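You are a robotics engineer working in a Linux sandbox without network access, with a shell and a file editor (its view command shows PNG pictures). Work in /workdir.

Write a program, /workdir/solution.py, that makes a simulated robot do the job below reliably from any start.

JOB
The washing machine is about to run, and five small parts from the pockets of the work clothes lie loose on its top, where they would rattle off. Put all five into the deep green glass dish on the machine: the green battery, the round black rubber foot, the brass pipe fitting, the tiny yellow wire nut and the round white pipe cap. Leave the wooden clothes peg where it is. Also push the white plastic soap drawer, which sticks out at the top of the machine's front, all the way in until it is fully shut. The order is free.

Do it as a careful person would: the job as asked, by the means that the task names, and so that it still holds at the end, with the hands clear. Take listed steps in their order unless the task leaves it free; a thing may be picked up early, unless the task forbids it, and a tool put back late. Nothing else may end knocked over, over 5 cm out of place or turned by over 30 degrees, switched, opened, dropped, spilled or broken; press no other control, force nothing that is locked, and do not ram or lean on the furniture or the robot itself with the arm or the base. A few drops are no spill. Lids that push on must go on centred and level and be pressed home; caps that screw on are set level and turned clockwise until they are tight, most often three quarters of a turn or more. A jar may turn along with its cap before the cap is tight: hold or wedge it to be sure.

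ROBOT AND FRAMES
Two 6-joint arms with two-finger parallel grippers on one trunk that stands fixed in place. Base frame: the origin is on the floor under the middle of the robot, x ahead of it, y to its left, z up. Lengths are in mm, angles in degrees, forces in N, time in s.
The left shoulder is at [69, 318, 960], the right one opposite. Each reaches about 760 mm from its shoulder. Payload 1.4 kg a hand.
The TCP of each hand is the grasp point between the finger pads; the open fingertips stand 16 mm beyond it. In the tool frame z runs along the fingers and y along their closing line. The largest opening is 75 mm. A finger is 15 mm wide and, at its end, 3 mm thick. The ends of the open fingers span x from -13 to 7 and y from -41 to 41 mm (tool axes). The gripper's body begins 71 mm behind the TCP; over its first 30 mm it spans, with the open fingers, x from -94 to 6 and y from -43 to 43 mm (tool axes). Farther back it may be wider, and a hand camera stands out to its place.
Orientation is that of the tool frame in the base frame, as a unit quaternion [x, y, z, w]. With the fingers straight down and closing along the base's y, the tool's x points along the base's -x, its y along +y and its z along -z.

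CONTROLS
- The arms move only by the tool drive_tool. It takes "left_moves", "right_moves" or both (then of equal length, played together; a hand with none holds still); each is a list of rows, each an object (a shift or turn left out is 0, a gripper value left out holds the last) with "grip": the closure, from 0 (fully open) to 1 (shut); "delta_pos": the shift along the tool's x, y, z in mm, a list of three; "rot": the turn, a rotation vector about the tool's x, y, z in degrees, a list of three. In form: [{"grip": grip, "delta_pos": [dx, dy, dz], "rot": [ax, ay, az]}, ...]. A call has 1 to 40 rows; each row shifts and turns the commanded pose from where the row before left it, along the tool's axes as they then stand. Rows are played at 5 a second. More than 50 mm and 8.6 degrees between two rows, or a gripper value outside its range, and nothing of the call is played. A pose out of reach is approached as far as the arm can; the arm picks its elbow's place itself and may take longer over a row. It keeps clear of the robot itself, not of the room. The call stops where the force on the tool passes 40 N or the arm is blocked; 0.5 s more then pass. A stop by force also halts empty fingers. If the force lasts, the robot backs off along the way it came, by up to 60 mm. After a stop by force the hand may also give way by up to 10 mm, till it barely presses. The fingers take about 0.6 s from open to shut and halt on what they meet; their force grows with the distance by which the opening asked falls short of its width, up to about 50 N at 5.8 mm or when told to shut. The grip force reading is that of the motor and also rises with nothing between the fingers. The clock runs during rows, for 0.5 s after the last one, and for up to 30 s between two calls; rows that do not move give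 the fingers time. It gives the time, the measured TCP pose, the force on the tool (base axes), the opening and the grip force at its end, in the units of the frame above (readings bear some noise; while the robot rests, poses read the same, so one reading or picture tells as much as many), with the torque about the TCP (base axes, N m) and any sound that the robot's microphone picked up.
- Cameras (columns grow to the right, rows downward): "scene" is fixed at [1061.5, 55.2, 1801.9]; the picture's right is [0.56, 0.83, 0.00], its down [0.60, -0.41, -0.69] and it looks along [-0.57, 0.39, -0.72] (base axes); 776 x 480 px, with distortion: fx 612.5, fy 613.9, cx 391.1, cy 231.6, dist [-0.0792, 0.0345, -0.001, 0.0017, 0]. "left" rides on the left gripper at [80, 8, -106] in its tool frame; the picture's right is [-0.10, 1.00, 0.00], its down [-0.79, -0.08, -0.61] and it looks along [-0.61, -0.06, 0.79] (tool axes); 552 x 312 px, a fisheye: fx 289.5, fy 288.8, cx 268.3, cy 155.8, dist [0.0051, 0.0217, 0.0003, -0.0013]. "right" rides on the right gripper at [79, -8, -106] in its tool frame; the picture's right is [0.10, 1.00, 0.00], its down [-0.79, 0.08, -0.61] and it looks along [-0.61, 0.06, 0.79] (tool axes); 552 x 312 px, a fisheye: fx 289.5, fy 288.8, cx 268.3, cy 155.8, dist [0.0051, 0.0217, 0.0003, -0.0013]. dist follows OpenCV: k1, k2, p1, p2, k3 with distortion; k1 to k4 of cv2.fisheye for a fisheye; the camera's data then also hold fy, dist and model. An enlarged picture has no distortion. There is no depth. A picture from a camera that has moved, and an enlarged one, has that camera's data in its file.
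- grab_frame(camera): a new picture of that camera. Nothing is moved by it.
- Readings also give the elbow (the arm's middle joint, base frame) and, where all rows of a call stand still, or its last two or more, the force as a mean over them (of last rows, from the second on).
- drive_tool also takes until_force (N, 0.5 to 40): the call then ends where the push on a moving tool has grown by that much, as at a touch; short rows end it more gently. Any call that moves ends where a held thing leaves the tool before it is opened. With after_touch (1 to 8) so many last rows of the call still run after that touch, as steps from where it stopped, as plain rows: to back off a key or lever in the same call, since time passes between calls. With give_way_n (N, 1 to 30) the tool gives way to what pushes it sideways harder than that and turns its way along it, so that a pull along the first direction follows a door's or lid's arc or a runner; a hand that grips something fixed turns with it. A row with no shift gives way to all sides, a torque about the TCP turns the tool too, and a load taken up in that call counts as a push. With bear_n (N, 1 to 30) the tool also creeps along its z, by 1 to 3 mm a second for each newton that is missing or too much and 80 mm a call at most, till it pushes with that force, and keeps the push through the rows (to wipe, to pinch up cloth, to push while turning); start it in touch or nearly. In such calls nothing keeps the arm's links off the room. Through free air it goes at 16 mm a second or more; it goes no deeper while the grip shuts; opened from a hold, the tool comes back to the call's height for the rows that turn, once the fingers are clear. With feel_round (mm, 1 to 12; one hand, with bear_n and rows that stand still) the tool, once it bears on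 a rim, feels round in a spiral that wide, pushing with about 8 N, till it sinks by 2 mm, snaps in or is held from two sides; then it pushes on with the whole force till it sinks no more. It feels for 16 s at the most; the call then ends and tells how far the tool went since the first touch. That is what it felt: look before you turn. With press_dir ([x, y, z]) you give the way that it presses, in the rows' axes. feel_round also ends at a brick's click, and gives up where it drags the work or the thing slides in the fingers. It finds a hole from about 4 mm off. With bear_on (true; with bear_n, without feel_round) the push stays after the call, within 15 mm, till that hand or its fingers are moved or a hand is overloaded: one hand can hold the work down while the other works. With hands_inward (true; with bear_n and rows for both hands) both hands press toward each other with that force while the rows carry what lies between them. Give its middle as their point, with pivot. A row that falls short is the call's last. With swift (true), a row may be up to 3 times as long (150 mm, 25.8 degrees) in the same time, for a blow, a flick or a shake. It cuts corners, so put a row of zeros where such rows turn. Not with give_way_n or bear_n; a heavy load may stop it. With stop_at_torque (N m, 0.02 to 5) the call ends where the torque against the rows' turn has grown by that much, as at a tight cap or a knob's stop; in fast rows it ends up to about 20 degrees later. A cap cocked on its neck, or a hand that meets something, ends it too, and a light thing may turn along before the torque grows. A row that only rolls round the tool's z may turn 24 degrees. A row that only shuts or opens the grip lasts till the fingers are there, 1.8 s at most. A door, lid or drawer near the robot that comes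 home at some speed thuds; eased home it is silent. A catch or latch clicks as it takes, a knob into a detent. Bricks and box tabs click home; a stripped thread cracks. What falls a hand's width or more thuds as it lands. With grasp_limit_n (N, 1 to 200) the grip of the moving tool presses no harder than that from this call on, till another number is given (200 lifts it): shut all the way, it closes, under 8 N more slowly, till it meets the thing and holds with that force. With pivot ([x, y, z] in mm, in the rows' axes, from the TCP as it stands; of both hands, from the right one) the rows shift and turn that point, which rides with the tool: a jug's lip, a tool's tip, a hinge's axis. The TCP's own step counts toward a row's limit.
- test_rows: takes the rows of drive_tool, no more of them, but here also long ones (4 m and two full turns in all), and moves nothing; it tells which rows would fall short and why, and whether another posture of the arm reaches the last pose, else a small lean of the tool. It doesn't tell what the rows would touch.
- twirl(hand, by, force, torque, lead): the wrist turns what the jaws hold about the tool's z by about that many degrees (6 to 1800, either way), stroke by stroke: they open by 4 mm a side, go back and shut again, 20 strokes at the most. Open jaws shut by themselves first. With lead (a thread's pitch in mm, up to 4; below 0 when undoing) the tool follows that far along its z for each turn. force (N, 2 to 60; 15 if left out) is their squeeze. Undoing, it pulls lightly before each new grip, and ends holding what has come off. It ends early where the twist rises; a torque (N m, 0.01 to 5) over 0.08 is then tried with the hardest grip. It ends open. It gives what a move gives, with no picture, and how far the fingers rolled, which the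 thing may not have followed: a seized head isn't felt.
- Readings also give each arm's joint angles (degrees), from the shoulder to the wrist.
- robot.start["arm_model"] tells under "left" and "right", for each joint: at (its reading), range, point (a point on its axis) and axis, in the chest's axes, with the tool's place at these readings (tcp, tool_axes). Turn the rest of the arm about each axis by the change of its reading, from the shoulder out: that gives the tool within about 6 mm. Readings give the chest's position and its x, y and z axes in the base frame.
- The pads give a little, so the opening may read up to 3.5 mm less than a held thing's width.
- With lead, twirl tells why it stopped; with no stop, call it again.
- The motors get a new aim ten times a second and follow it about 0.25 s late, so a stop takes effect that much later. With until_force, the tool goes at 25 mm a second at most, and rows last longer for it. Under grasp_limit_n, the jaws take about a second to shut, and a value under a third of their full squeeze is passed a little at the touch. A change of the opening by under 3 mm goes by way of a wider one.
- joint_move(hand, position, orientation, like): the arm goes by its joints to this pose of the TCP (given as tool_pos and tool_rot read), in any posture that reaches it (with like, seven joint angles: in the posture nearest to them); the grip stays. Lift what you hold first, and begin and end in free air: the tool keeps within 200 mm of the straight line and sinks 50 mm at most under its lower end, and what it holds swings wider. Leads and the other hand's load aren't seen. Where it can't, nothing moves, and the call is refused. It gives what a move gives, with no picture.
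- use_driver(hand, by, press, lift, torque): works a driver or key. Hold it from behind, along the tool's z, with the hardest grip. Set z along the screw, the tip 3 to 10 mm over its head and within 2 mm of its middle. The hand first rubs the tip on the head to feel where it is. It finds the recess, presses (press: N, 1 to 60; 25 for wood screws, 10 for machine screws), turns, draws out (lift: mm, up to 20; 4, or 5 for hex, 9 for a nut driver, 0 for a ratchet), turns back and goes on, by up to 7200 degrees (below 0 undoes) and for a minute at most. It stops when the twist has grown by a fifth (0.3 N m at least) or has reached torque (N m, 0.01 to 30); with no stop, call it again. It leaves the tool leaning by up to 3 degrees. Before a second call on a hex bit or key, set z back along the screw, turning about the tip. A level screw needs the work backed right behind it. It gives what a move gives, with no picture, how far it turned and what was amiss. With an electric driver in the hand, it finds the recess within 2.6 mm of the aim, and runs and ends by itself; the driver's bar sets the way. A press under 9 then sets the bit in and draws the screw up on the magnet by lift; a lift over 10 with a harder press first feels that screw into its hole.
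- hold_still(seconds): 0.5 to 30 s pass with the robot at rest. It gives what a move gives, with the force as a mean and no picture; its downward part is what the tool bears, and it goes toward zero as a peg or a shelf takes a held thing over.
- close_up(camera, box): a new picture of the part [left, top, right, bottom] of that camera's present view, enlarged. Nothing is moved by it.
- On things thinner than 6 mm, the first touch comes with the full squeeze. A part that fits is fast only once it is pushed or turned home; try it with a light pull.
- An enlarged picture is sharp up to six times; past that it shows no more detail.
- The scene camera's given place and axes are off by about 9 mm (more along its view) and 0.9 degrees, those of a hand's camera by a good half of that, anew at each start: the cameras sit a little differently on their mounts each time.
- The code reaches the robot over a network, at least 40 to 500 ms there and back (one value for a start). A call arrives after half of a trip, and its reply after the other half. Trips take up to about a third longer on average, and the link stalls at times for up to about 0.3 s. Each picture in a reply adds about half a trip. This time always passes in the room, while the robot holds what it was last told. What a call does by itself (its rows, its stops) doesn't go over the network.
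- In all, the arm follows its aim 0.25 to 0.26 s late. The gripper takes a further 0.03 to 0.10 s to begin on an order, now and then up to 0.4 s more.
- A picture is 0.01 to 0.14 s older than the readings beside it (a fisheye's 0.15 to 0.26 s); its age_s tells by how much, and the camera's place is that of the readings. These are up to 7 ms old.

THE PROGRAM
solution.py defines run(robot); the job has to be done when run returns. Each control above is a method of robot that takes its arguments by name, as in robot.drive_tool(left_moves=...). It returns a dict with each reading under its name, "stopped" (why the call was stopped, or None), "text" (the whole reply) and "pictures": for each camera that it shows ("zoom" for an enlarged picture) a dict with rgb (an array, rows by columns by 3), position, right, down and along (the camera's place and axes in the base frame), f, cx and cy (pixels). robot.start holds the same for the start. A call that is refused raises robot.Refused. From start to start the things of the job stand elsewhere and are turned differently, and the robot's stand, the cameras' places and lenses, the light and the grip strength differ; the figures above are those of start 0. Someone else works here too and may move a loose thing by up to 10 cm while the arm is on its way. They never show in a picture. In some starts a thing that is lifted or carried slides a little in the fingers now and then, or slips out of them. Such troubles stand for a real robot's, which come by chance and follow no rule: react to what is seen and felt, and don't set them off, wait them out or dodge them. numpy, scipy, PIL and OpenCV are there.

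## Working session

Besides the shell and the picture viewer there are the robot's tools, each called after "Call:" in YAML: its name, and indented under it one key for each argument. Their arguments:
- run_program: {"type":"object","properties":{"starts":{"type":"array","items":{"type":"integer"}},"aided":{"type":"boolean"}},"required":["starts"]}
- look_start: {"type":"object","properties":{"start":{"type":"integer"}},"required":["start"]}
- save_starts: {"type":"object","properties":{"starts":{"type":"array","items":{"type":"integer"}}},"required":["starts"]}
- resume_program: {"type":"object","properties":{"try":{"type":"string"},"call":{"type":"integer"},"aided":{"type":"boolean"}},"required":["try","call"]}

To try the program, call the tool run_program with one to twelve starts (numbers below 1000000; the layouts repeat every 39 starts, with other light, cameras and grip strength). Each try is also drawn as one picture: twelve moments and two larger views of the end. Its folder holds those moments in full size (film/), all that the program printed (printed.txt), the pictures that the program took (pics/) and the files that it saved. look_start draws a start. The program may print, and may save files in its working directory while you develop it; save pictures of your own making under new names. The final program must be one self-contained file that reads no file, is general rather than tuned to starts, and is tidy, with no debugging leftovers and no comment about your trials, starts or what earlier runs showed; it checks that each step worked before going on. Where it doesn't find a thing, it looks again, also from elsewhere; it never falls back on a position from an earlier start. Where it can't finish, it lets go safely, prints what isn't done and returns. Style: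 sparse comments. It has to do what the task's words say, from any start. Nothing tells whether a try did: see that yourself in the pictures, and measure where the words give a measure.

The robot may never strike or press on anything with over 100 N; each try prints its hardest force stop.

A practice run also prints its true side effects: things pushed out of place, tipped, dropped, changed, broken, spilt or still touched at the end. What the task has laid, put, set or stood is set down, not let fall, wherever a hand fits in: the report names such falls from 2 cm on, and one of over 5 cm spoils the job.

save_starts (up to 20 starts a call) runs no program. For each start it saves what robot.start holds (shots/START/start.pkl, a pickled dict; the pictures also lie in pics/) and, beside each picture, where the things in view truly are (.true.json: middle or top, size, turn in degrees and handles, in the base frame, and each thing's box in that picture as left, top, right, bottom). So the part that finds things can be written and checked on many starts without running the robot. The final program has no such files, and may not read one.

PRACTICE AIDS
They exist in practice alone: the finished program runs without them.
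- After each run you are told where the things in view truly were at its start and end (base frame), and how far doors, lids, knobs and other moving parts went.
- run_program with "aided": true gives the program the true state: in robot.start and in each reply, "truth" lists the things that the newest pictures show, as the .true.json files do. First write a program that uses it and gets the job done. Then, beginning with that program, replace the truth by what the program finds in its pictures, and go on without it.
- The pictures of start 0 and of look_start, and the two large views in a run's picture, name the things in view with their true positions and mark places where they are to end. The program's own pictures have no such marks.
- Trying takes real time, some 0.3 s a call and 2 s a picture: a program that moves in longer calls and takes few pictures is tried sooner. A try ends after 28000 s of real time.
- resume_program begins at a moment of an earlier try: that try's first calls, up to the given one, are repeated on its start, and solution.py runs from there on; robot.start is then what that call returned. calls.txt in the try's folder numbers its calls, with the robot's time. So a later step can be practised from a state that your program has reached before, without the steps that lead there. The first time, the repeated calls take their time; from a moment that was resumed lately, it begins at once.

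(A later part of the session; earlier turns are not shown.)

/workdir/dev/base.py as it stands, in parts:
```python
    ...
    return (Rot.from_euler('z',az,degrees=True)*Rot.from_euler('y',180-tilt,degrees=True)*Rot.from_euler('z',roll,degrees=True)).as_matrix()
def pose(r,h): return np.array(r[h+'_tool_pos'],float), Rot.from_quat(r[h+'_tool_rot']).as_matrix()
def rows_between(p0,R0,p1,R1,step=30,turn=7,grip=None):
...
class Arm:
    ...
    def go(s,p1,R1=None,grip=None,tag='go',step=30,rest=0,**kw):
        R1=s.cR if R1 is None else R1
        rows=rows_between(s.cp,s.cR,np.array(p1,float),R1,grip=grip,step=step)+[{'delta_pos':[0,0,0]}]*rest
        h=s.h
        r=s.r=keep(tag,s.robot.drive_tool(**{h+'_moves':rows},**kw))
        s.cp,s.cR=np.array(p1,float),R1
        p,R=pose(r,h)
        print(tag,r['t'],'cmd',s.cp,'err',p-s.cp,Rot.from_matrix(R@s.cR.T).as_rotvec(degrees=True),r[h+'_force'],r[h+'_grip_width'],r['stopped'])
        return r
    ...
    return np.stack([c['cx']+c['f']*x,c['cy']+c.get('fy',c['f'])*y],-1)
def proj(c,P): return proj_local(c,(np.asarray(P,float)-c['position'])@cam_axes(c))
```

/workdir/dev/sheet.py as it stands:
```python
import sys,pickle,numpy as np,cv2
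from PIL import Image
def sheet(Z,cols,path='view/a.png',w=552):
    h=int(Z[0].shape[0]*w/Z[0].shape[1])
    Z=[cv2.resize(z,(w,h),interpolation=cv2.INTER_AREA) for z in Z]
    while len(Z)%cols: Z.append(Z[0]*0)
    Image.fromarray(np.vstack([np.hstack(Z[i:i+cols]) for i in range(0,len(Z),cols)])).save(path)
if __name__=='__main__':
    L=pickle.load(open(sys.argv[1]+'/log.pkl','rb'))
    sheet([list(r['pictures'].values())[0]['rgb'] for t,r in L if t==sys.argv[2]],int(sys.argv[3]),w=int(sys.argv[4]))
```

View /workdir/view/a.png

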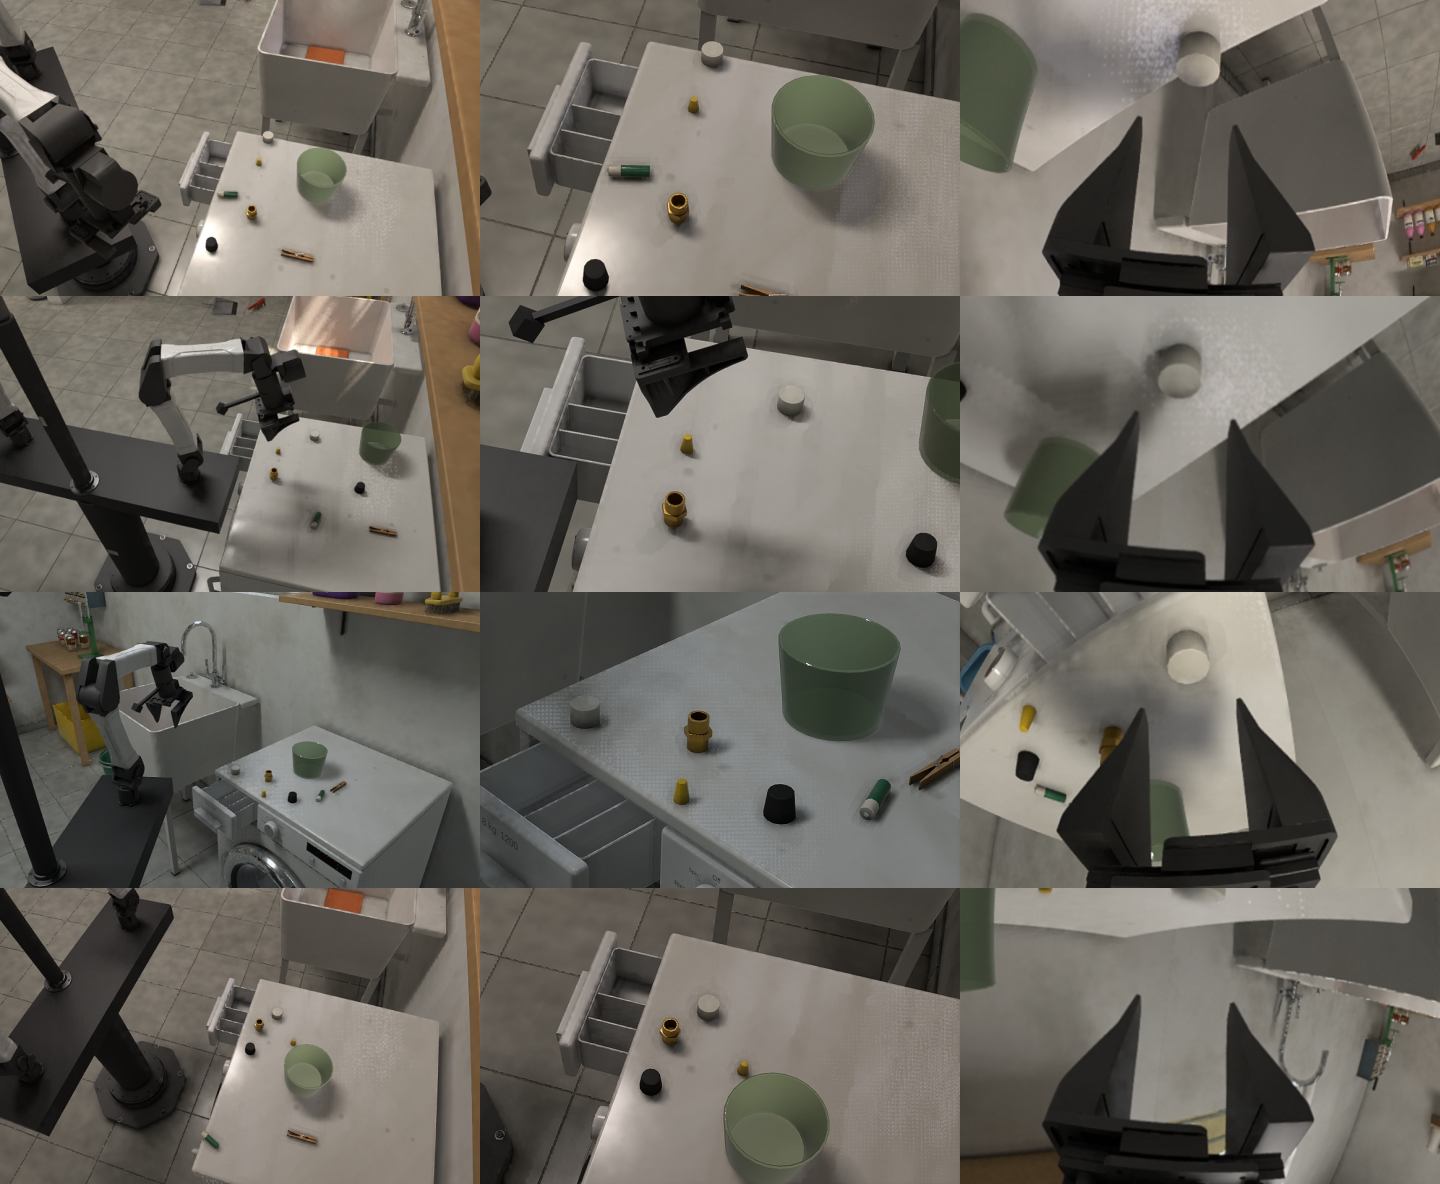

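```bash
cd /workdir; cat > dev/col.py <<'EOF'
exec(open('dev/base.py').read())
import json,os
S={}
for s in range(39):
    if not os.path.exists(f'shots/{s}/start.pkl'): continue
    im=pickle.load(open(f'shots/{s}/start.pkl','rb'))['pictures']['scene']['rgb'].astype('f4')
    v=im.mean(2); sat=1-im.min(2)/(im.max(2)+1)
    w=np.median(im[(v>np.percentile(v,70))&(sat<0.25)],0)
    hsv=cv2.cvtColor(im/w,cv2.COLOR_RGB2HSV)
    for t in json.load(open(f'shots/{s}/pics/000_scene.true.json'))['things']:
        n=t['name'].split()[-1]; b=t['box']
        if 'size' not in t: continue
        P=hsv[b[1]:b[3],b[0]:b[2]].reshape(-1,3)
        if not len(P): continue
        k={'foot':-P[:,2],'cap':P[:,2]}.get(n,P[:,1]); P=P[k>=np.percentile(k,40 if n=='dish' else 75)]
        S.setdefault(n,[]).append(np.median(P,0)*[1,100,100])
for n,a in S.items(): print(n,*np.percentile(a,[0,10,50,90,100],axis=0).T)
EOF
python3 dev/col.py
```

```text
Traceback (most recent call last):
  File "/workdir/dev/col.py", line 11, in <module>
    n=t['name'].split()[-1]; b=t['box']
                               ~^^^^^^^
KeyError: 'box'
```

```bash
cd /workdir; sed -i "s/b=t\['box'\]/b=t.get('box',[0,0,0,0])/" dev/col.py; python3 dev/col.py
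```

```text
battery [140.  142.3 145.  147.  151.6] [31.6 36.  43.4 47.1 49.5] [30.4 39.8 44.8 49.5 54.4]
dish [ 89.5  91.3  97.1 104.8 109.8] [14.6 17.8 19.6 21.2 22.8] [45.7 49.9 53.4 63.5 83.9]
foot [ 23.5  29.3  40.3  67.2 193.8] [ 5.8  8.3 12.7 21.1 29.8] [ 4.5  7.4 10.8 13.4 14.1]
nipple [33.9 36.1 38.  39.4 40.7] [ 68.9  72.8  81.9  97.3 100. ] [22.5 26.6 37.  56.8 61.3]
nut [43.5 45.1 46.3 47.3 48.1] [63.3 69.3 74.2 77.  78.3] [ 47.4  50.9  83.4 101.6 110.4]
cap [ 32.4  41.   50.5 130.2 241. ] [1.1 1.4 2.7 3.4 4.7] [ 74.3 104.2 116.1 122.2 126.6]
peg [30.  30.5 31.3 31.9 32.2] [42.4 44.9 47.7 55.1 62.8] [27.8 43.9 55.9 61.4 62.6]
```

```bash
cd /workdir; mkdir -p src; cat > src/a_geometry.py <<'EOF'
"""Put five loose parts into the dish on a washing machine and shut its soap drawer.

Outlines of the known shapes are fitted to every picture. One filter keeps the places of the things
together with the errors of the cameras and of the arms. Lengths are in mm, angles in degrees.
"""
from itertools import product

import cv2
import numpy as np
from scipy.spatial.transform import Rotation

UP = np.array([0.0, 0.0, 1.0])

# The machine's frame: origin in the middle of the top's front edge, x into the machine, z up.
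TOP, DEPTH, WIDTH = 850.0, 540.0, 595.0
PANEL = np.array([[0.0, 90.0, -130.0], [14.0, 290.0, -28.0]])
HANDLE = np.array([[-26.0, 130.0, -110.0], [0.0, 250.0, -88.0]])
DIAL = np.array([[-26.0, -25.0, -104.0], [0.0, 35.0, -44.0]])
DOOR = np.array([[-75.0, -290.0, -660.0], [0.0, 260.0, -150.0]])
DISH_FOOT, DISH_RIM, DISH_HEIGHT, DISH_WALL = 50.0, 60.0, 85.0, 4.0
PARTS = ("battery", "foot", "fitting", "nut", "cap")

SHOULDERS = {"left": np.array([60.0, 300.0, 960.0]), "right": np.array([60.0, -300.0, 960.0])}
CROSSBAR = np.array([[-62.0, -422.0, 830.0], [182.0, 422.0, 897.0]])
JOINT_AXES = (2, 1, 1, 1, 0, 2)
LINKS = np.array([[20, 0, 0], [0, 0, 264], [-60, 0, 245], [0, 0, 73.9], [0, 0, 0], [44, 0, 166.3]])


class Trouble(Exception):
    """A step could not be done."""


def norm(v):
    return np.linalg.norm(v, axis=-1)


def unit(v):
    return v / (norm(v)[..., None] + 1e-12)


def ramp(v, zero, one):
    return np.clip((v - zero) / (one - zero), 0, 1)


def bearing(v):
    return np.degrees(np.arctan2(v[..., 1], v[..., 0]))


def turn(axis, angle):
    c, s = np.cos(np.radians(angle)), np.sin(np.radians(angle))
    i, j = (axis + 1) % 3, (axis + 2) % 3
    m = np.zeros(np.shape(angle) + (3, 3))
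    m[..., axis, axis] = 1
    m[..., i, i], m[..., j, j], m[..., i, j], m[..., j, i] = c, c, -s, s
    return m


def twist(vector):
    return cv2.Rodrigues(np.radians(vector))[0]


def chain(side, q):
    """The ends of the arm's links, the TCP last, and the tool's axes."""
    points, axes = [SHOULDERS[side]], np.eye(3)
    for axis, angle, link in zip(JOINT_AXES, q, LINKS):
        axes = axes @ turn(axis, angle)
        points.append(points[-1] + axes @ link)
    return points, axes


def forward(side, q):
    points, axes = chain(side, q)
    return points[-1], axes


def inverse(side, place, axes):
    """Joint angles for one tool pose or many; out of reach, the elbow comes out straight."""
    upper, fore = LINKS[1, 2], norm(LINKS[2])
    wrist = place - axes @ LINKS[5] - SHOULDERS[side]
    swing = bearing(wrist)
    local = turn(2, -swing) @ axes
    pitch = np.arctan2(local[..., 0, 2], local[..., 2, 2]) % (2 * np.pi)
    out = norm(wrist[..., :2]) - LINKS[0, 0] - LINKS[3, 2] * np.sin(pitch)
    up = wrist[..., 2] - LINKS[3, 2] * np.cos(pitch)
    bend = np.arccos(np.clip((out**2 + up**2 - upper**2 - fore**2) / (2 * upper * fore), -1, 1))
    shoulder = np.arctan2(out, up) - np.arctan2(fore * np.sin(bend), upper + fore * np.cos(bend))
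    elbow = bend + np.arctan2(-LINKS[2, 0], LINKS[2, 2])
    yaw = -np.arcsin(np.clip(local[..., 1, 2], -1, 1))
    roll = np.arctan2(local[..., 1, 0], local[..., 1, 1])
    return np.degrees(np.stack([np.radians(swing), shoulder, elbow, pitch - shoulder - elbow, yaw, roll], -1))


def corners(box):
    return np.array(list(product(*np.transpose(box))), float)


def rings(*levels, count=24):
    a = np.arange(count) * 2 * np.pi / count
    return np.vstack([np.stack([r * np.cos(a), r * np.sin(a), np.full(count, z)], -1) for r, z in levels])


def finger_section(z):
    """The least x of a finger at the tool's z, and how far its two faces stand out from the opening."""
    levels = [-62, -51, -46, -36, -15, 16]
    return (np.interp(z, levels, [-95, -95, -70, -49, -31, -4]), (16 - z) * 0.057,
            np.interp(z, levels, [32, 32, 31, 24, 12, 3]))


def finger(gap, sign, *levels):
    points = []
    for z in levels:
        back, inner, outer = finger_section(z)
        points += [(x, sign * (gap / 2 + y), z) for x in (back, 7) for y in (inner, outer)]
    return np.array(points)


# Convex pieces of each thing as it stands, with what its outline is told by (None: not measured).
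SHAPES = {
    "dish": [(rings((DISH_FOOT, 0), (DISH_RIM - 0.5, DISH_HEIGHT), count=40), "dish")],
    "fitting": [(rings((10.4, 0), (10.4, 36)), "fitting"), (rings((14.5, 12), (14.5, 24)), None)],
    "nut": [(rings((7.8, 0), (4.4, 22)), "nut")],
    "foot": [(rings((14.8, 0), (11.8, 26)), "black")],
    "battery": [(rings((7.1, 0), (7.1, 34.5)), "battery"), (rings((7.1, 34.5), (7.1, 49)), "edge")],
    "cap": [(rings((14.8, 0), (14.8, 22)), "edge"), (rings((14.5, 22)), "face")],
    "peg": [(corners([[-36, -5.5, 0], [36, 5.5, 9.5]]), "peg")],
}


class Thing:
    def __init__(self, name, lying=False):
        self.name, self.lying = name, lying
        self.long = lying or name == "peg"
        self.pieces = SHAPES[name]
        if lying:
            tip = turn(1, 90 + {"nut": 9, "foot": 6.5}.get(name, 0))
            points = np.vstack([v for v, _ in self.pieces]) @ tip.T
            shift = np.array([(points[:, 0].max() + points[:, 0].min()) / 2, 0, points[:, 2].min()])
            shift[2] += 2.5 * (name == "fitting")
            self.pieces = [(v @ tip.T - shift, look) for v, look in self.pieces]
        self.points = np.vstack([v for v, _ in self.pieces])
        self.half_length, self.radius, self.height = self.points.max(0)
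EOF
cat > src/b_vision.py <<'EOF'


# Hue range and the saturations at which a colour begins to count and counts in full.
COLOURS = {"dish": (74, 124, 0.06, 0.14), "battery": (130, 178, 0.15, 0.3), "nut": (43.5, 60, 0.35, 0.55),
           "fitting": (31, 43, 0.45, 0.62), "peg": (20, 34, 0.26, 0.38)}


def sample(image, uv):
    flat = np.asarray(uv, np.float32).reshape(-1, uv.shape[-2], 2)
    values = cv2.remap(image, flat, None, cv2.INTER_LINEAR, borderMode=cv2.BORDER_REPLICATE)
    return values.reshape(uv.shape[:-1] + image.shape[2:])


class View:
    """A picture with its camera's data and the arms' readings at that time."""

    def __init__(self, picture, side, joints, gaps):
        self.picture, self.side, self.joints, self.gaps = picture, side, joints, gaps
        self.position = np.array(picture["position"], float)
        self.axes = np.array([picture[k] for k in ("right", "down", "along")], float).T
        self.focus = np.array([picture["f"], picture.get("fy", picture["f"])])
        self.centre = np.array([picture["cx"], picture["cy"]]) - 0.5
        self.rgb = cv2.GaussianBlur(np.asarray(picture["rgb"], np.float32), (0, 0), 0.7)
        self.size = np.array(self.rgb.shape[1::-1])
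        grey = self.rgb.mean(2)
        pale = self.rgb.min(2) >= 0.72 * self.rgb.max(2)
        pale = pale if pale.any() else ~pale
        white = np.median(self.rgb[pale & (grey >= np.percentile(grey[pale], 65))], 0)
        self.rgb /= np.maximum(white, 1)
        self.hue, self.saturation, self.value = cv2.split(cv2.cvtColor(self.rgb, cv2.COLOR_RGB2HSV))
        log = np.log(cv2.GaussianBlur(self.rgb.mean(2), (0, 0), 0.8) + 0.05)
        self.slope = np.dstack(np.gradient(log)[::-1])
        self.maps = {}
        if side:
            place, axes = forward(side, joints[side])
            self.mount = (self.position - place) @ axes, axes.T @ self.axes

    def likeness(self, look):
        if look not in self.maps:
            if look == "black":
                like = ramp(self.value, 0.36, 0.22) * ramp(self.saturation * self.value, 0.1, 0.05)
            elif look == "pale":
                like = ramp(self.value, 0.2, 0.32) * ramp(self.saturation, 0.26, 0.16)
            else:
                low, high, faint, full = COLOURS[look]
                like = (ramp(self.hue, low - 3, low) * ramp(self.hue, high + 3, high)
                        * ramp(self.saturation, faint, full) * ramp(self.saturation * self.value, 0.025, 0.05))
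            self.maps[look] = like.astype(np.float32)
        return self.maps[look]

    def project(self, local):
        model, k = self.picture.get("model"), self.picture.get("dist")
        if model == "fisheye":
            angle = np.arctan2(norm(local[..., :2]), local[..., 2])
            xy = unit(local[..., :2]) * (angle * np.polyval([*k[::-1], 1], np.minimum(angle, 1.4) ** 2))[..., None]
        else:
            xy = local[..., :2] / np.maximum(local[..., 2:], 20)
            if model == "radial":
                x, y = np.clip(xy[..., 0], -1, 1), np.clip(xy[..., 1], -1, 1)
                r2 = x * x + y * y
                skew = [2 * k[2] * x * y + k[3] * (r2 + 2 * x * x), k[2] * (r2 + 2 * y * y) + 2 * k[3] * x * y]
                xy = xy * np.polyval([k[4], k[1], k[0], 1], r2)[..., None] + np.stack(skew, -1)
        return self.centre + self.focus * xy

    def ray(self, uv):
        xy = np.zeros(2)
        for _ in range(60):
            xy += (uv - self.project(np.append(xy, 1) * 100)) / self.focus
        return np.append(xy, 1)

    def inside(self, uv):
        return np.all((uv > 2) & (uv < self.size - 3), -1)

    def edge(self, uv, normal):
        slope = sample(self.slope, uv)
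        across = np.abs(np.sum(slope * normal, -1))
        along = np.abs(slope[..., 0] * normal[..., 1] - slope[..., 1] * normal[..., 0])
        return ramp(across - 1.5 * along, 0.002, 0.016)

    def evidence(self, uv, normal, looks, step):
        """How much each outline point looks like the rim of its thing, from 0 to 1."""
        result = np.zeros(uv.shape[:-1])
        for look in set(looks):
            at, n = uv[..., looks == look, :], normal[looks == look]
            if look in ("edge", "face"):
                value = np.max([self.edge(at + n * step * k, n) for k in (-0.3, 0, 0.3)], 0)
                value *= sample(self.likeness("pale"), at - n * step)
            else:
                like = self.likeness(look)
                value = np.maximum(sample(like, at - n * step) - sample(like, at + n * step), 0)
            result[..., looks == look] = value
        return result

    def snap(self, uv, normal, looks, reach):
        """The nearest strong edge along each normal, and whether there is one."""
        steps = np.arange(-reach - 1, reach + 1.01, 0.5)
        line = uv + steps[:, None, None] * normal
        strength = norm(np.gradient(sample(self.rgb, line), axis=0))
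        merit = strength * ramp(self.evidence(line, normal, looks, 2.0), 0.05, 0.4)
        merit *= np.exp(-0.5 * (steps[:, None] / reach) ** 2)
        peak = (strength[1:-1] >= strength[:-2]) & (strength[1:-1] >= strength[2:])
        merit = merit[1:-1] * peak
        best, each = merit.argmax(0) + 1, np.arange(len(uv))
        a, b, c = (strength[best + k, each] for k in (-1, 0, 1))
        offset = steps[best] + 0.25 * np.clip((a - c) / np.minimum(a - 2 * b + c, -1e-9), -1, 1)
        return uv + normal * offset[:, None], merit.max(0) > 0.004


def outline(pieces, eye, count=48):
    """Points on the silhouette of convex pieces seen from eye, with tangents and looks."""
    along = unit(np.vstack([v for v, _ in pieces]).mean(0) - eye)
    right = unit(np.cross(along, [0.3, 0.5, 0.8]))
    axes = np.stack([right, np.cross(along, right), along], 1)

    def flat(points):
        local = (points - eye) @ axes
        return (1000 * local[:, :2] / np.maximum(local[:, 2:], 1)).astype(np.float32)

    hulls = [v[cv2.convexHull(flat(v), returnPoints=False)[:, 0]] for v, _ in pieces]
    total = sum(norm(np.roll(h, -1, 0) - h).sum() for h, (_, look) in zip(hulls, pieces) if look)
    points, tangents, looks = [], [], []
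    for hull, (_, look) in zip(hulls, pieces):
        if look is None:
            continue
        sides = np.roll(hull, -1, 0) - hull
        ends = np.cumsum(norm(sides))
        at = np.arange(0.5, count * ends[-1] / total) * total / count
        i = np.searchsorted(ends, at)
        found = hull[i] + unit(sides[i]) * (at - ends[i] + norm(sides[i]))[:, None]
        shown = np.ones(len(found), bool)
        for other, (_, other_look) in zip(hulls, pieces):
            if other is not hull and "face" not in (look, other_look):
                cover = flat(other)
                shown &= [cv2.pointPolygonTest(cover, tuple(map(float, p)), False) < 0 for p in flat(found)]
        points.append(found[shown])
        tangents.append(unit(sides[i])[shown])
        looks += [look] * shown.sum()
    return np.vstack(points), np.vstack(tangents), np.array(looks)


def top_edges(eye, count=16):
    """Those edges of the machine's top that stand against what is behind them."""
    ring = np.array([[1.5, 1.5 - WIDTH / 2, -1.5], [1.5, WIDTH / 2 - 1.5, -1.5],
                     [DEPTH - 1.5, WIDTH / 2 - 1.5, -1.5], [DEPTH - 1.5, 1.5 - WIDTH / 2, -1.5]])
    sides = np.roll(ring, -1, 0) - ring
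    points = (ring[:, None] + np.linspace(0.04, 0.96, count)[:, None] * sides[:, None]).reshape(-1, 3)
    tangents = np.repeat(unit(sides), count, 0)
    far = np.sum(np.cross(tangents, UP) * unit(eye - points), -1) > 0.05
    return points[far], tangents[far], np.array(["edge"] * far.sum())


def box_edges(box, eye, spacing=6):
    """Points and tangents of the edges of a box that border a face turned to the eye."""
    points, tangents = [], []
    for axis, a, b in product(range(3), (0, 1), (0, 1)):
        i, j = (axis + 1) % 3, (axis + 2) % 3
        if (eye[i] > box[a, i]) == bool(a) or (eye[j] > box[b, j]) == bool(b):
            for t in np.arange(box[0, axis] + 4, box[1, axis] - 3, spacing):
                point = np.zeros(3)
                point[[axis, i, j]] = t, box[a, i], box[b, j]
                points.append(point)
                tangents.append(np.eye(3)[axis])
    return np.array(points), np.array(tangents)
EOF
cat > src/c_world.py <<'EOF'


SLACK = np.array([0.5, 0.5, 0.5, 1.5, 1.5, 1.5])
SURE = {"dish": 0.45, "fitting": 0.42, "nut": 0.45, "foot": 0.55, "battery": 0.5, "peg": 0.4, "cap": 0.55}


class World:
    """A Kalman filter over the places of the things and the errors of cameras and arms."""

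    def __init__(self):
        spreads = {"scene": [0.7, 0.7, 0.7, 8, 8, 8], "machine": [0] * 3, **{name: [0] * 3 for name in SHAPES}}
        for side in SHOULDERS:
            spreads[side, "joints"] = [1.0, 1.5, 2.5, 3.0, 2.5, 2.5]
            spreads[side, "sag"] = [1.0, 1.0, 1.0]
            spreads[side, "mount"] = [0.5, 0.5, 0.5, 4, 4, 4]
            spreads[side, "slack"] = SLACK
        ends = np.cumsum([len(s) for s in spreads.values()])
        self.at = {key: np.arange(end - len(s), end) for (key, s), end in zip(spreads.items(), ends)}
        self.x = np.zeros(ends[-1])
        self.cov = np.diag(np.concatenate(list(spreads.values())) ** 2.0)
        self.things = {}
        self.has_machine = False
        self.drawer = 0.0

    def reset(self, key, value, spread):
        i = self.at[key]
        self.x[i] = value
        self.cov[i], self.cov[:, i] = 0, 0
        self.cov[i, i] = np.square(spread)

    def loosen(self, key, spread):
        i = self.at[key]
        self.cov[i, i] += np.square(spread)

    def joint_error(self, side, q):
        points = np.array(chain(side, q)[0])
        lever = norm((points[-1] - points[1:4])[:, :2]) / 500
        return self.x[self.at[side, "joints"]] + np.r_[0, self.x[self.at[side, "sag"]] * lever, 0, 0]

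    def tool(self, side, q):
        """The true pose of a tool whose joints read q."""
        place, axes = forward(side, q + self.joint_error(side, q))
        slack = self.x[self.at[side, "slack"]]
        return place + slack[3:], twist(slack[:3]) @ axes

    def reading_for(self, side, place, axes):
        slack = self.x[self.at[side, "slack"]]
        q = inverse(side, place - slack[3:], twist(slack[:3]).T @ axes)
        return q - self.joint_error(side, q - self.joint_error(side, q))

    def camera(self, view):
        if not view.side:
            error = self.x[self.at["scene"]]
            return view.position + error[3:], twist(error[:3]) @ view.axes
        place, axes = self.tool(view.side, view.joints[view.side])
        error = self.x[self.at[view.side, "mount"]]
        return place + axes @ (view.mount[0] + error[3:]), axes @ twist(error[:3]) @ view.mount[1]

    def frame(self, name, view=None):
        if name == "fingers":
            return self.tool(view.side, view.joints[view.side])
        x, y, yaw = self.x[self.at[name]]
        return np.array([x, y, TOP]), turn(2, yaw)

    def place(self, name):
        return self.frame(name)[0]

    def to_base(self, name, points, view=None):
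        origin, axes = self.frame(name, view)
        return points @ axes.T + origin

    def to_local(self, name, points, view=None):
        origin, axes = self.frame(name, view)
        return (points - origin) @ axes

    def pixels(self, view, points):
        eye, axes = self.camera(view)
        return view.project((points - eye) @ axes)

    def on_top(self, points):
        """How far within the edges of the machine's top the points lie."""
        local = self.to_local("machine", points)
        return np.minimum(DEPTH / 2 - np.abs(local[..., 0] - DEPTH / 2), WIDTH / 2 - np.abs(local[..., 1]))

    def robot_mask(self, view):
        mask = np.zeros(view.value.shape, np.uint8)
        if view.side:
            gap = view.gaps[view.side]
            solids = [finger(gap, s, *z) for s in (-1, 1) for z in ((16, -15), (-15, -46, -62))]
            solids.append(corners([[-95, -45, -86], [8, 45, -60]]))
            for solid in solids:
                self.paint(mask, view, self.to_base("fingers", solid, view), 4)
        else:
            for side, q in view.joints.items():
                for solid in arm_solids(side, q):
                    self.paint(mask, view, solid, 1)
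        return mask

    def paint(self, mask, view, points, border):
        eye, axes = self.camera(view)
        if ((points - eye) @ axes[:, 2]).mean() > 0:
            hull = cv2.convexHull(np.clip(self.pixels(view, points), -5000, 5000).round().astype(np.int32))
            cv2.fillConvexPoly(mask, hull, 1)
            cv2.polylines(mask, [hull], True, 1, 2 * border)

    def hidden(self, view, name):
        """The pixels in which something else stands before the named thing."""
        if name == "fingers":
            mask, others = np.zeros(view.value.shape, np.uint8), [n for n in self.things if n == "foot"]
        else:
            mask, eye = self.robot_mask(view), self.camera(view)[0]
            far = np.inf if name == "machine" else norm(self.place(name) - eye)
            others = [n for n in self.things if n != name and norm(self.place(n) - eye) < far]
        for other in others:
            self.paint(mask, view, self.to_base(other, self.things[other].points), 2)
        return mask

    def contour(self, view, name, thing=None):
        eye = self.to_local(name, self.camera(view)[0], view)
        if name == "machine":
            points, tangents, looks = top_edges(eye)
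        elif name == "fingers":
            tips = [(finger(view.gaps[view.side], s, 15.5, -15), "black") for s in (-1, 1)]
            points, tangents, looks = outline(tips, eye, 110)
            near = points[:, 2] > -8
            points, tangents, looks = points[near], tangents[near], looks[near]
        else:
            points, tangents, looks = outline((thing or self.things[name]).pieces, eye)
        uv, ahead = self.pixels(view, self.to_base(name, np.stack([points, points + 0.2 * tangents]), view))
        return points, uv, unit(ahead - uv)[:, ::-1] * [1, -1], looks

    def jacobian(self, view, name, points):
        keys = [(view.side, k) for k in ("joints", "sag", "mount", "slack")] if view.side else ["scene"]
        keys = [(view.side, "mount")] if name == "fingers" else keys + [name]
        uv = self.pixels(view, self.to_base(name, points, view))
        result = np.zeros(uv.shape + self.x.shape)
        for i in np.concatenate([self.at[k] for k in keys]):
            self.x[i] += 0.01
            result[..., i] = (self.pixels(view, self.to_base(name, points, view)) - uv) / 0.01
            self.x[i] -= 0.01
        return result

    def match(self, view, name, thing=None, mask=None):
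        """The best score of an outline within its uncertainty and the shift to it; None if out of sight."""
        points, uv, normal, looks = self.contour(view, name, thing)
        if view.inside(uv).mean() < 0.4:
            return None
        mask = self.hidden(view, name) if mask is None else mask
        moves = self.jacobian(view, name, points.mean(0))
        spread = moves @ self.cov @ moves.T + np.eye(2)
        step = np.clip(0.1 * np.ptp(uv, axis=0).min(), 1.8, 5)
        half = np.minimum(3.5 * np.sqrt(np.diag(spread)), 90)
        pitch = max(1.0, step / 2.5, half.max() / 35)
        shifts = np.stack(np.meshgrid(*[np.arange(-(h // pitch), h // pitch + 1) * pitch for h in half]), -1)
        shifts = shifts.reshape(-1, 2)
        doubt = np.sum(shifts @ np.linalg.inv(spread) * shifts, -1)
        shifts, doubt = shifts[doubt < 13], doubt[doubt < 13]
        tried = uv + shifts[:, None]
        shown = view.inside(tried) & (sample(mask, tried) == 0)
        scores = (view.evidence(tried, normal, looks, step) * shown).sum(1) / np.maximum(shown.sum(1), 0.65 * len(uv))
        best = np.argmax(scores - 0.004 * doubt)
        if scores[best] < SURE.get(name, 0.5) and shown[doubt.argmin()].mean() < 0.8:
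            return None
        return scores[best], shifts[best]

    def absorb(self, view, name, shift=(0, 0), reach=4.0, prior=None):
        """Fit the outline of a thing to the picture's edges and take that into the filter."""
        prior = self.x.copy() if prior is None else prior
        mask, gain = self.hidden(view, name), None
        for width in (reach, max(reach / 2, 2.5), 2.0):
            points, uv, normal, looks = self.contour(view, name)
            if len(points) < 8:
                break
            found, good = view.snap(uv + shift, normal, looks, width)
            good &= view.inside(found) & (sample(mask, found) == 0)
            if good.sum() < 8:
                break
            points, normal, miss = points[good], normal[good], (found - uv)[good]
            distance = norm(self.to_base(name, points, view) - self.camera(view)[0])
            rough = {"machine": 1.0, "peg": 1.2, "dish": 0.5}.get(name, 0.25)
            if name in self.things and self.things[name].lying and name != "battery":
                rough = 1.0
            sigma = np.hypot(0.45, rough * view.focus[0] / distance)
            slope = np.einsum("nk,nkj->nj", normal, self.jacobian(view, name, points))
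            news = np.sum(miss * normal, -1) + slope @ (self.x - prior)
            rest = np.sum((miss - shift) * normal, -1) / width
            for _ in range(5):
                noise = (sigma**2 + rest**2) * max(len(points) / 10, 2)
                gain = self.cov @ slope.T @ np.linalg.inv(slope @ self.cov @ slope.T + np.diag(noise))
                self.x = prior + gain @ news
                rest = news - slope @ (self.x - prior)
            shift = (0, 0)
        if gain is None:
            self.x = prior
            return False
        self.cov = self.cov - gain @ slope @ self.cov
        self.cov = (self.cov + self.cov.T) / 2
        return True

    def track(self, view, fingers=True):
        """Update from one picture; gives the things seen and those missing from their places."""
        seen, missing = [], []
        if view.side:
            self.reset((view.side, "slack"), 0, SLACK)
            result = self.match(view, "fingers") if fingers else None
            if result and result[0] > 0.5:
                self.absorb(view, "fingers", result[1])
        for name in SHAPES:
            if name in self.things:
                self.loosen(name, [0.2, 0.2, 0.5 * self.things[name].long])
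                result = self.match(view, name)
                if result and result[0] < SURE[name]:
                    missing.append(name)
                elif result and self.absorb(view, name, result[1]):
                    seen.append(name)
        if seen and self.has_machine:
            self.absorb(view, "machine", reach=5.0)
        return seen, missing

    def seeds(self, view, name, mask):
        """Places on the top at which the thing may be."""
        eye, axes = self.camera(view)
        if name == "cap":
            return self.cap_seeds(view, mask)
        like = (view.likeness(SHAPES[name][0][1]) > 0.4) & (mask == 0)
        _, _, stats, centres = cv2.connectedComponentsWithStats(like.astype(np.uint8))
        thing, seeds = Thing(name, name == "battery"), []
        for i in np.argsort(-stats[1:, cv2.CC_STAT_AREA])[:30] + 1:
            ray = axes @ view.ray(centres[i])
            place = eye + ray * (TOP + thing.height / 2 - eye[2]) / min(ray[2], -1e-3)
            area = stats[i, cv2.CC_STAT_AREA] * (norm(place - eye) / view.focus[0]) ** 2
            near = self.on_top(place) > -12 if self.has_machine else norm(place[:2]) < 1200
            if near and 0.12 < area / (2 * thing.half_length * thing.height) < 3.5:
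                seeds.append(place)
        return seeds[:4]

    def cap_seeds(self, view, mask):
        thing, best = Thing("cap"), []
        cell = np.stack(np.meshgrid(*[np.arange(-45, 46, 1.5)] * 2, [0]), -1).reshape(-1, 1, 3)
        for x, y in product(np.arange(45, DEPTH, 90), np.arange(-270, 271, 90)):
            centre = self.to_base("machine", np.array([x, y, 0]))
            places = centre + cell[self.on_top(centre + cell[:, 0]) > 0]
            places = places[view.inside(self.pixels(view, places[:, 0]))]
            if len(places):
                self.x[self.at["cap"]] = centre[0], centre[1], 0
                points, _, normal, _ = self.contour(view, "cap", thing)
                uv = self.pixels(view, places + points[::2])
                scores = (view.edge(uv, normal[::2]) * view.inside(uv) * (sample(mask, uv) == 0)).mean(1)
                scores *= sample(view.likeness("pale"), uv.mean(1))
                best.append((scores.max(), places[scores.argmax(), 0]))
        return [place for _, place in sorted(best, key=lambda b: -b[0])[:4]]

    def find(self, view, name):
        """Search the whole picture for a thing whose place isn't known."""
        self.things.pop(name, None)
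        tries = []
        for place in self.seeds(view, name, self.robot_mask(view)):
            if any(self.distance(other, place) < 4 for other in self.things):
                continue
            self.x[self.at[name]] = place[0], place[1], 0
            mask = self.hidden(view, name)
            for lying in {"battery": [True], "dish": [False], "peg": [False]}.get(name, [False, True]):
                thing = Thing(name, lying)
                for yaw in range(0, 360, 15) if thing.long else [0]:
                    spread = [10 if name == "dish" else 5] * 2 + [10 * thing.long]
                    self.reset(name, [place[0], place[1], yaw], spread)
                    result = self.match_alone(view, name, thing, mask)
                    if result:
                        unusual = 0.1 * (lying and name != "battery")
                        tries.append((result[0] - unusual, result[1], thing, [place[0], place[1], yaw]))
        if not tries or max(t[0] for t in tries) < SURE[name] + 0.05:
            return False
        _, shift, self.things[name], pose = max(tries, key=lambda t: t[0])
        self.reset(name, pose, [40, 40, 15 * self.things[name].long])
        if not self.absorb(view, name, shift, 5.0):
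            del self.things[name]
        return name in self.things

    def match_alone(self, view, name, thing, mask):
        """Match with the camera taken as known, as befits a place read from that same picture."""
        whole, i = self.cov, self.at[name]
        self.cov = np.zeros_like(whole)
        self.cov[i, i] = whole[i, i]
        result = self.match(view, name, thing, mask)
        self.cov = whole
        return result

    def distance(self, name, points, hollow=False):
        """Signed distance of points from a thing."""
        thing, local = self.things[name], self.to_local(name, points)
        radial, z = norm(local[..., :2]), local[..., 2]
        if name == "dish":
            radial = radial - np.interp(z, [0, DISH_HEIGHT], [DISH_FOOT, DISH_RIM])
            radial = np.abs(radial + DISH_WALL / 2) - DISH_WALL / 2 if hollow else radial
            return outside(np.stack([radial, z - DISH_HEIGHT], -1))
        if thing.long:
            return box_distance(local, np.array([thing.points.min(0), thing.points.max(0)]))
        return outside(np.stack([radial - thing.radius, z - thing.height], -1))

    def find_machine(self, view):
        """Search for the rectangle of the top round the dish; its front is the side toward the robot."""
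        dish, pitch = self.place("dish"), 4
        steps = np.arange(-620, 621, pitch)
        grid = np.stack(np.meshgrid(steps, steps, [0], indexing="ij"), -1)[:, :, 0]
        free = (self.robot_mask(view) == 0).astype(np.float32)
        uv = self.pixels(view, dish + grid * 1.45)
        plan = np.dstack([np.log(sample(view.value, uv) + 0.05), sample(free, uv) * view.inside(uv)])
        deep, wide, best = round(DEPTH / pitch), round(WIDTH / pitch), (0, None)
        for yaw in bearing(dish) + np.arange(-70, 70.1, 1.0):
            at = ((grid @ turn(2, yaw).T)[..., 1::-1] / 1.45 + 620) / pitch
            shade, shown = cv2.split(sample(plan.astype(np.float32), at))
            shown = cv2.erode((shown > 0.99).astype(np.uint8), np.ones((5, 5)))
            slopes, score = np.gradient(shade), 0
            for axis, sign in product((0, 1), (1, -1)):
                edge = ramp(sign * slopes[axis] - 2 * np.abs(slopes[1 - axis]), 0.003, 0.03) * shown
                edge = cv2.dilate(edge.astype(np.float32), np.ones((3, 1) if axis == 0 else (1, 3)))
                total = np.cumsum(edge, 1 - axis)
                if axis == 0:
                    score = score + (total[:, wide:] - total[:, :-wide])[slice(-deep) if sign > 0 else slice(deep, None)]
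                else:
                    score = score + (total[deep:] - total[:-deep])[:, slice(-wide) if sign > 0 else slice(wide, None)]
            origins = grid[:-deep, :-wide] + [0, WIDTH / 2, 0]
            score *= (origins[..., 0] < -30) & (origins[..., 0] > 30 - DEPTH) & (np.abs(origins[..., 1]) < 270)
            robot = -dish @ turn(2, yaw) - origins
            score *= DEPTH / 2 - robot[..., 0] > np.abs(robot[..., 1])
            i = np.unravel_index(score.argmax(), score.shape)
            if score[i] > best[0]:
                best = score[i], [*(dish + turn(2, yaw) @ origins[i])[:2], yaw]
        self.has_machine = best[0] > 0.25 * 2 * (deep + wide)
        if self.has_machine:
            self.reset("machine", best[1], [20, 20, 3])
            self.absorb(view, "machine", reach=6.0)
        return self.has_machine


def outside(excess):
    return norm(np.maximum(excess, 0)) + np.minimum(excess.max(-1), 0)


def box_distance(points, box):
    return outside(np.maximum(box[0] - points, points - box[1]))


def arm_solids(side, q):
    """Convex bodies that cover an arm with some room to spare."""
    points, axes = chain(side, q)
    ball = 58 * unit(np.array([p for p in product((-1, 0, 1), repeat=3) if any(p)], float))
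    joints = points[:5] + [points[-1] + axes @ [-44, 0, -100]]
    solids = [np.vstack([a + ball, b + ball]) for a, b in zip(joints, joints[1:])]
    hand = np.vstack([corners([[-110, -85, -110], [22, 85, -45]]), corners([[-20, -55, 30], [22, 55, 30]])])
    stalk = corners([[-20, -35, -150], [115, 35, -95]])
    return solids + [points[-1] + solid @ axes.T for solid in (hand, stalk)]
EOF
cat > dev/lib.py <<'EOF'
import sys,glob,pickle,json,os,time
sys.path.insert(0,'/workdir/dev')
from sheet import sheet
for f in sorted(glob.glob('/workdir/src/*.py')): exec(compile(open(f).read(),f,'exec'))
np.set_printoptions(precision=1, suppress=True, linewidth=200)
def truth(r):
    T=r['truth']['things'] if isinstance(r['truth'],dict) else r['truth']
    return {t['name'].split()[-1].replace('nipple','fitting'):t for t in T}
def jts(r): return {h:inverse(h,np.array(r[h+'_tool_pos']),Rotation.from_quat(r[h+'_tool_rot']).as_matrix()) for h in SHOULDERS}
def gaps(r): return {h:r[h+'_grip_width'] for h in SHOULDERS}
def true_machine(T):
    ax=-unit(np.array(T['drawer']['axis'])); ay=np.cross(UP,ax); O=np.array(T['drawer']['handles'][0])+ax*(25+T['drawer']['now'])-ay*190
    return np.array([O[0],O[1],bearing(ax)])
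def draw(W,view,k=1):
    im=cv2.resize(np.ascontiguousarray(view.picture['rgb']),None,fx=k,fy=k,interpolation=cv2.INTER_CUBIC)
    for n in list(W.things)+['machine']*int(W.has_machine)+['fingers']*bool(view.side):
        p,uv,nr,l=W.contour(view,n)
        for a,b in zip(uv,nr):
            if np.abs(a).max()<3000: cv2.line(im,tuple(int(v) for v in (a+.5)*k),tuple(int(v) for v in (a+.5)*k+b*2),(255,0,0),1)
    return im
EOF
cat > dev/t1.py <<'EOF'
exec(open('/workdir/dev/lib.py').read())
Z=[]
for s in range(39):
    if not os.path.exists(f'shots/{s}/start.pkl'): continue
    r=pickle.load(open(f'shots/{s}/start.pkl','rb')); T=truth({'truth':json.load(open(f'shots/{s}/pics/000_scene.true.json'))})
    W=World(); v=View(r['pictures']['scene'],None,jts(r),gaps(r)); t=time.time()
    ok=W.find(v,'dish') and W.find_machine(v)
    print(s,ok,(W.place('dish')-T['dish']['centre'])[:2],W.x[W.at['machine']]-true_machine(T),'%.1fs'%(time.time()-t),end=' | ' if s%2==0 else '\n')
    Z.append(draw(W,v))
sheet(Z[:4],2,w=776)
EOF
python3 dev/t1.py
```

```text
0 True [ 5.8 -4. ] [ 5.4  1.5 -1. ] 0.8s | 1 True [-16.9  14.9] [-9.5  7.2 -0.8] 0.8s
2 True [-0.7  1.8] [ 6.2 -7.7  0.2] 0.8s | 3 True [-1.6 -3.9] [11.1 -6.2 -0. ] 0.8s
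4 True [-0.8 -9.2] [ 12.1 -11.3   0.8] 0.8s | 5 True [11.   3.6] [11.8  9.4 -1. ] 0.8s
7 True [-19.2  -1.8] [-14.7  -9.7   0.4] 0.8s
8 True [22.   7.9] [32.  -4.   0.7] 0.8s | 9 True [6.4 4.3] [14.8 14.1  0.3] 0.8s
10 True [-4.7  4.1] [11.5  5.5  0.5] 0.8s | 11 True [-0.1 13.4] [4.  9.8 0.9] 0.8s
12 True [  1.  -17.5] [  7.1 -13.8  -0.5] 0.8s | 13 True [20.7 11.1] [32.3  6.8 -0. ] 0.8s
14 True [7.1 3.3] [17.4 -4.1  0.9] 0.7s | 15 True [-6.2 11.7] [-2.6 26.6 -1.2] 0.8s
16 True [ 4.1 -0. ] [17.   7.1 -1.3] 0.8s | 17 True [-10.2  13. ] [-1.4  7.6  0.3] 0.8s
18 True [-1.7 22.1] [ 4.  25.6 -0.4] 0.8s | 19 True [-2.1 16.8] [ 5.3 26.2  0.2] 0.8s
20 True [ 1.4 -3.3] [  7.8 -11.5   0.1] 0.8s | 21 True [-8.   3.9] [4.  1.7 0.5] 0.8s
22 True [34.1 -9. ] [ 38.2 -25.4   1.4] 0.8s | 23 True [ 4.2 -4.7] [ 4.7 -4.3  0.2] 0.6s
24 True [-0.7 -5.2] [ 8.5  1.4 -0.3] 0.5s | 25 True [-19.    2.4] [-10.4   7.4   0.3] 0.5s
26 True [8.5 2.8] [13.7  2.5 -0.8] 0.5s | 27 True [-13.7  18.8] [-6.3 32.8  0.2] 0.6s
28 True [-1.5  6.5] [ 9.5  1.7 -0.2] 0.6s | 29 True [ -7.7 -10.8] [ -6.5 -23.3   0.7] 0.6s
30 True [26.1 13.8] [23.6 10.4  1.2] 0.6s | 31 True [ 3.5 11.1] [ 5.  13.   0.2] 0.6s
32 True [-3.2 13. ] [ 9.8 13.7  0.8] 0.6s | 33 True [12.9  3.6] [25.5 -2.2 -0.3] 0.6s
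34 True [-2.1  0.5] [  4.  -13.9  -0.2] 0.6s | 35 True [-4.7  2.8] [10.5  1.3 -0.2] 0.6s
36 True [-29.3 -13.9] [-26.2 -20.7   0.9] 0.6s | 37 True [-7.6  5.4] [3.7 6.8 0.2] 0.6s
38 True [-13.2   0.3] [-8.6 -4.3  1. ] 0.6s | 
```

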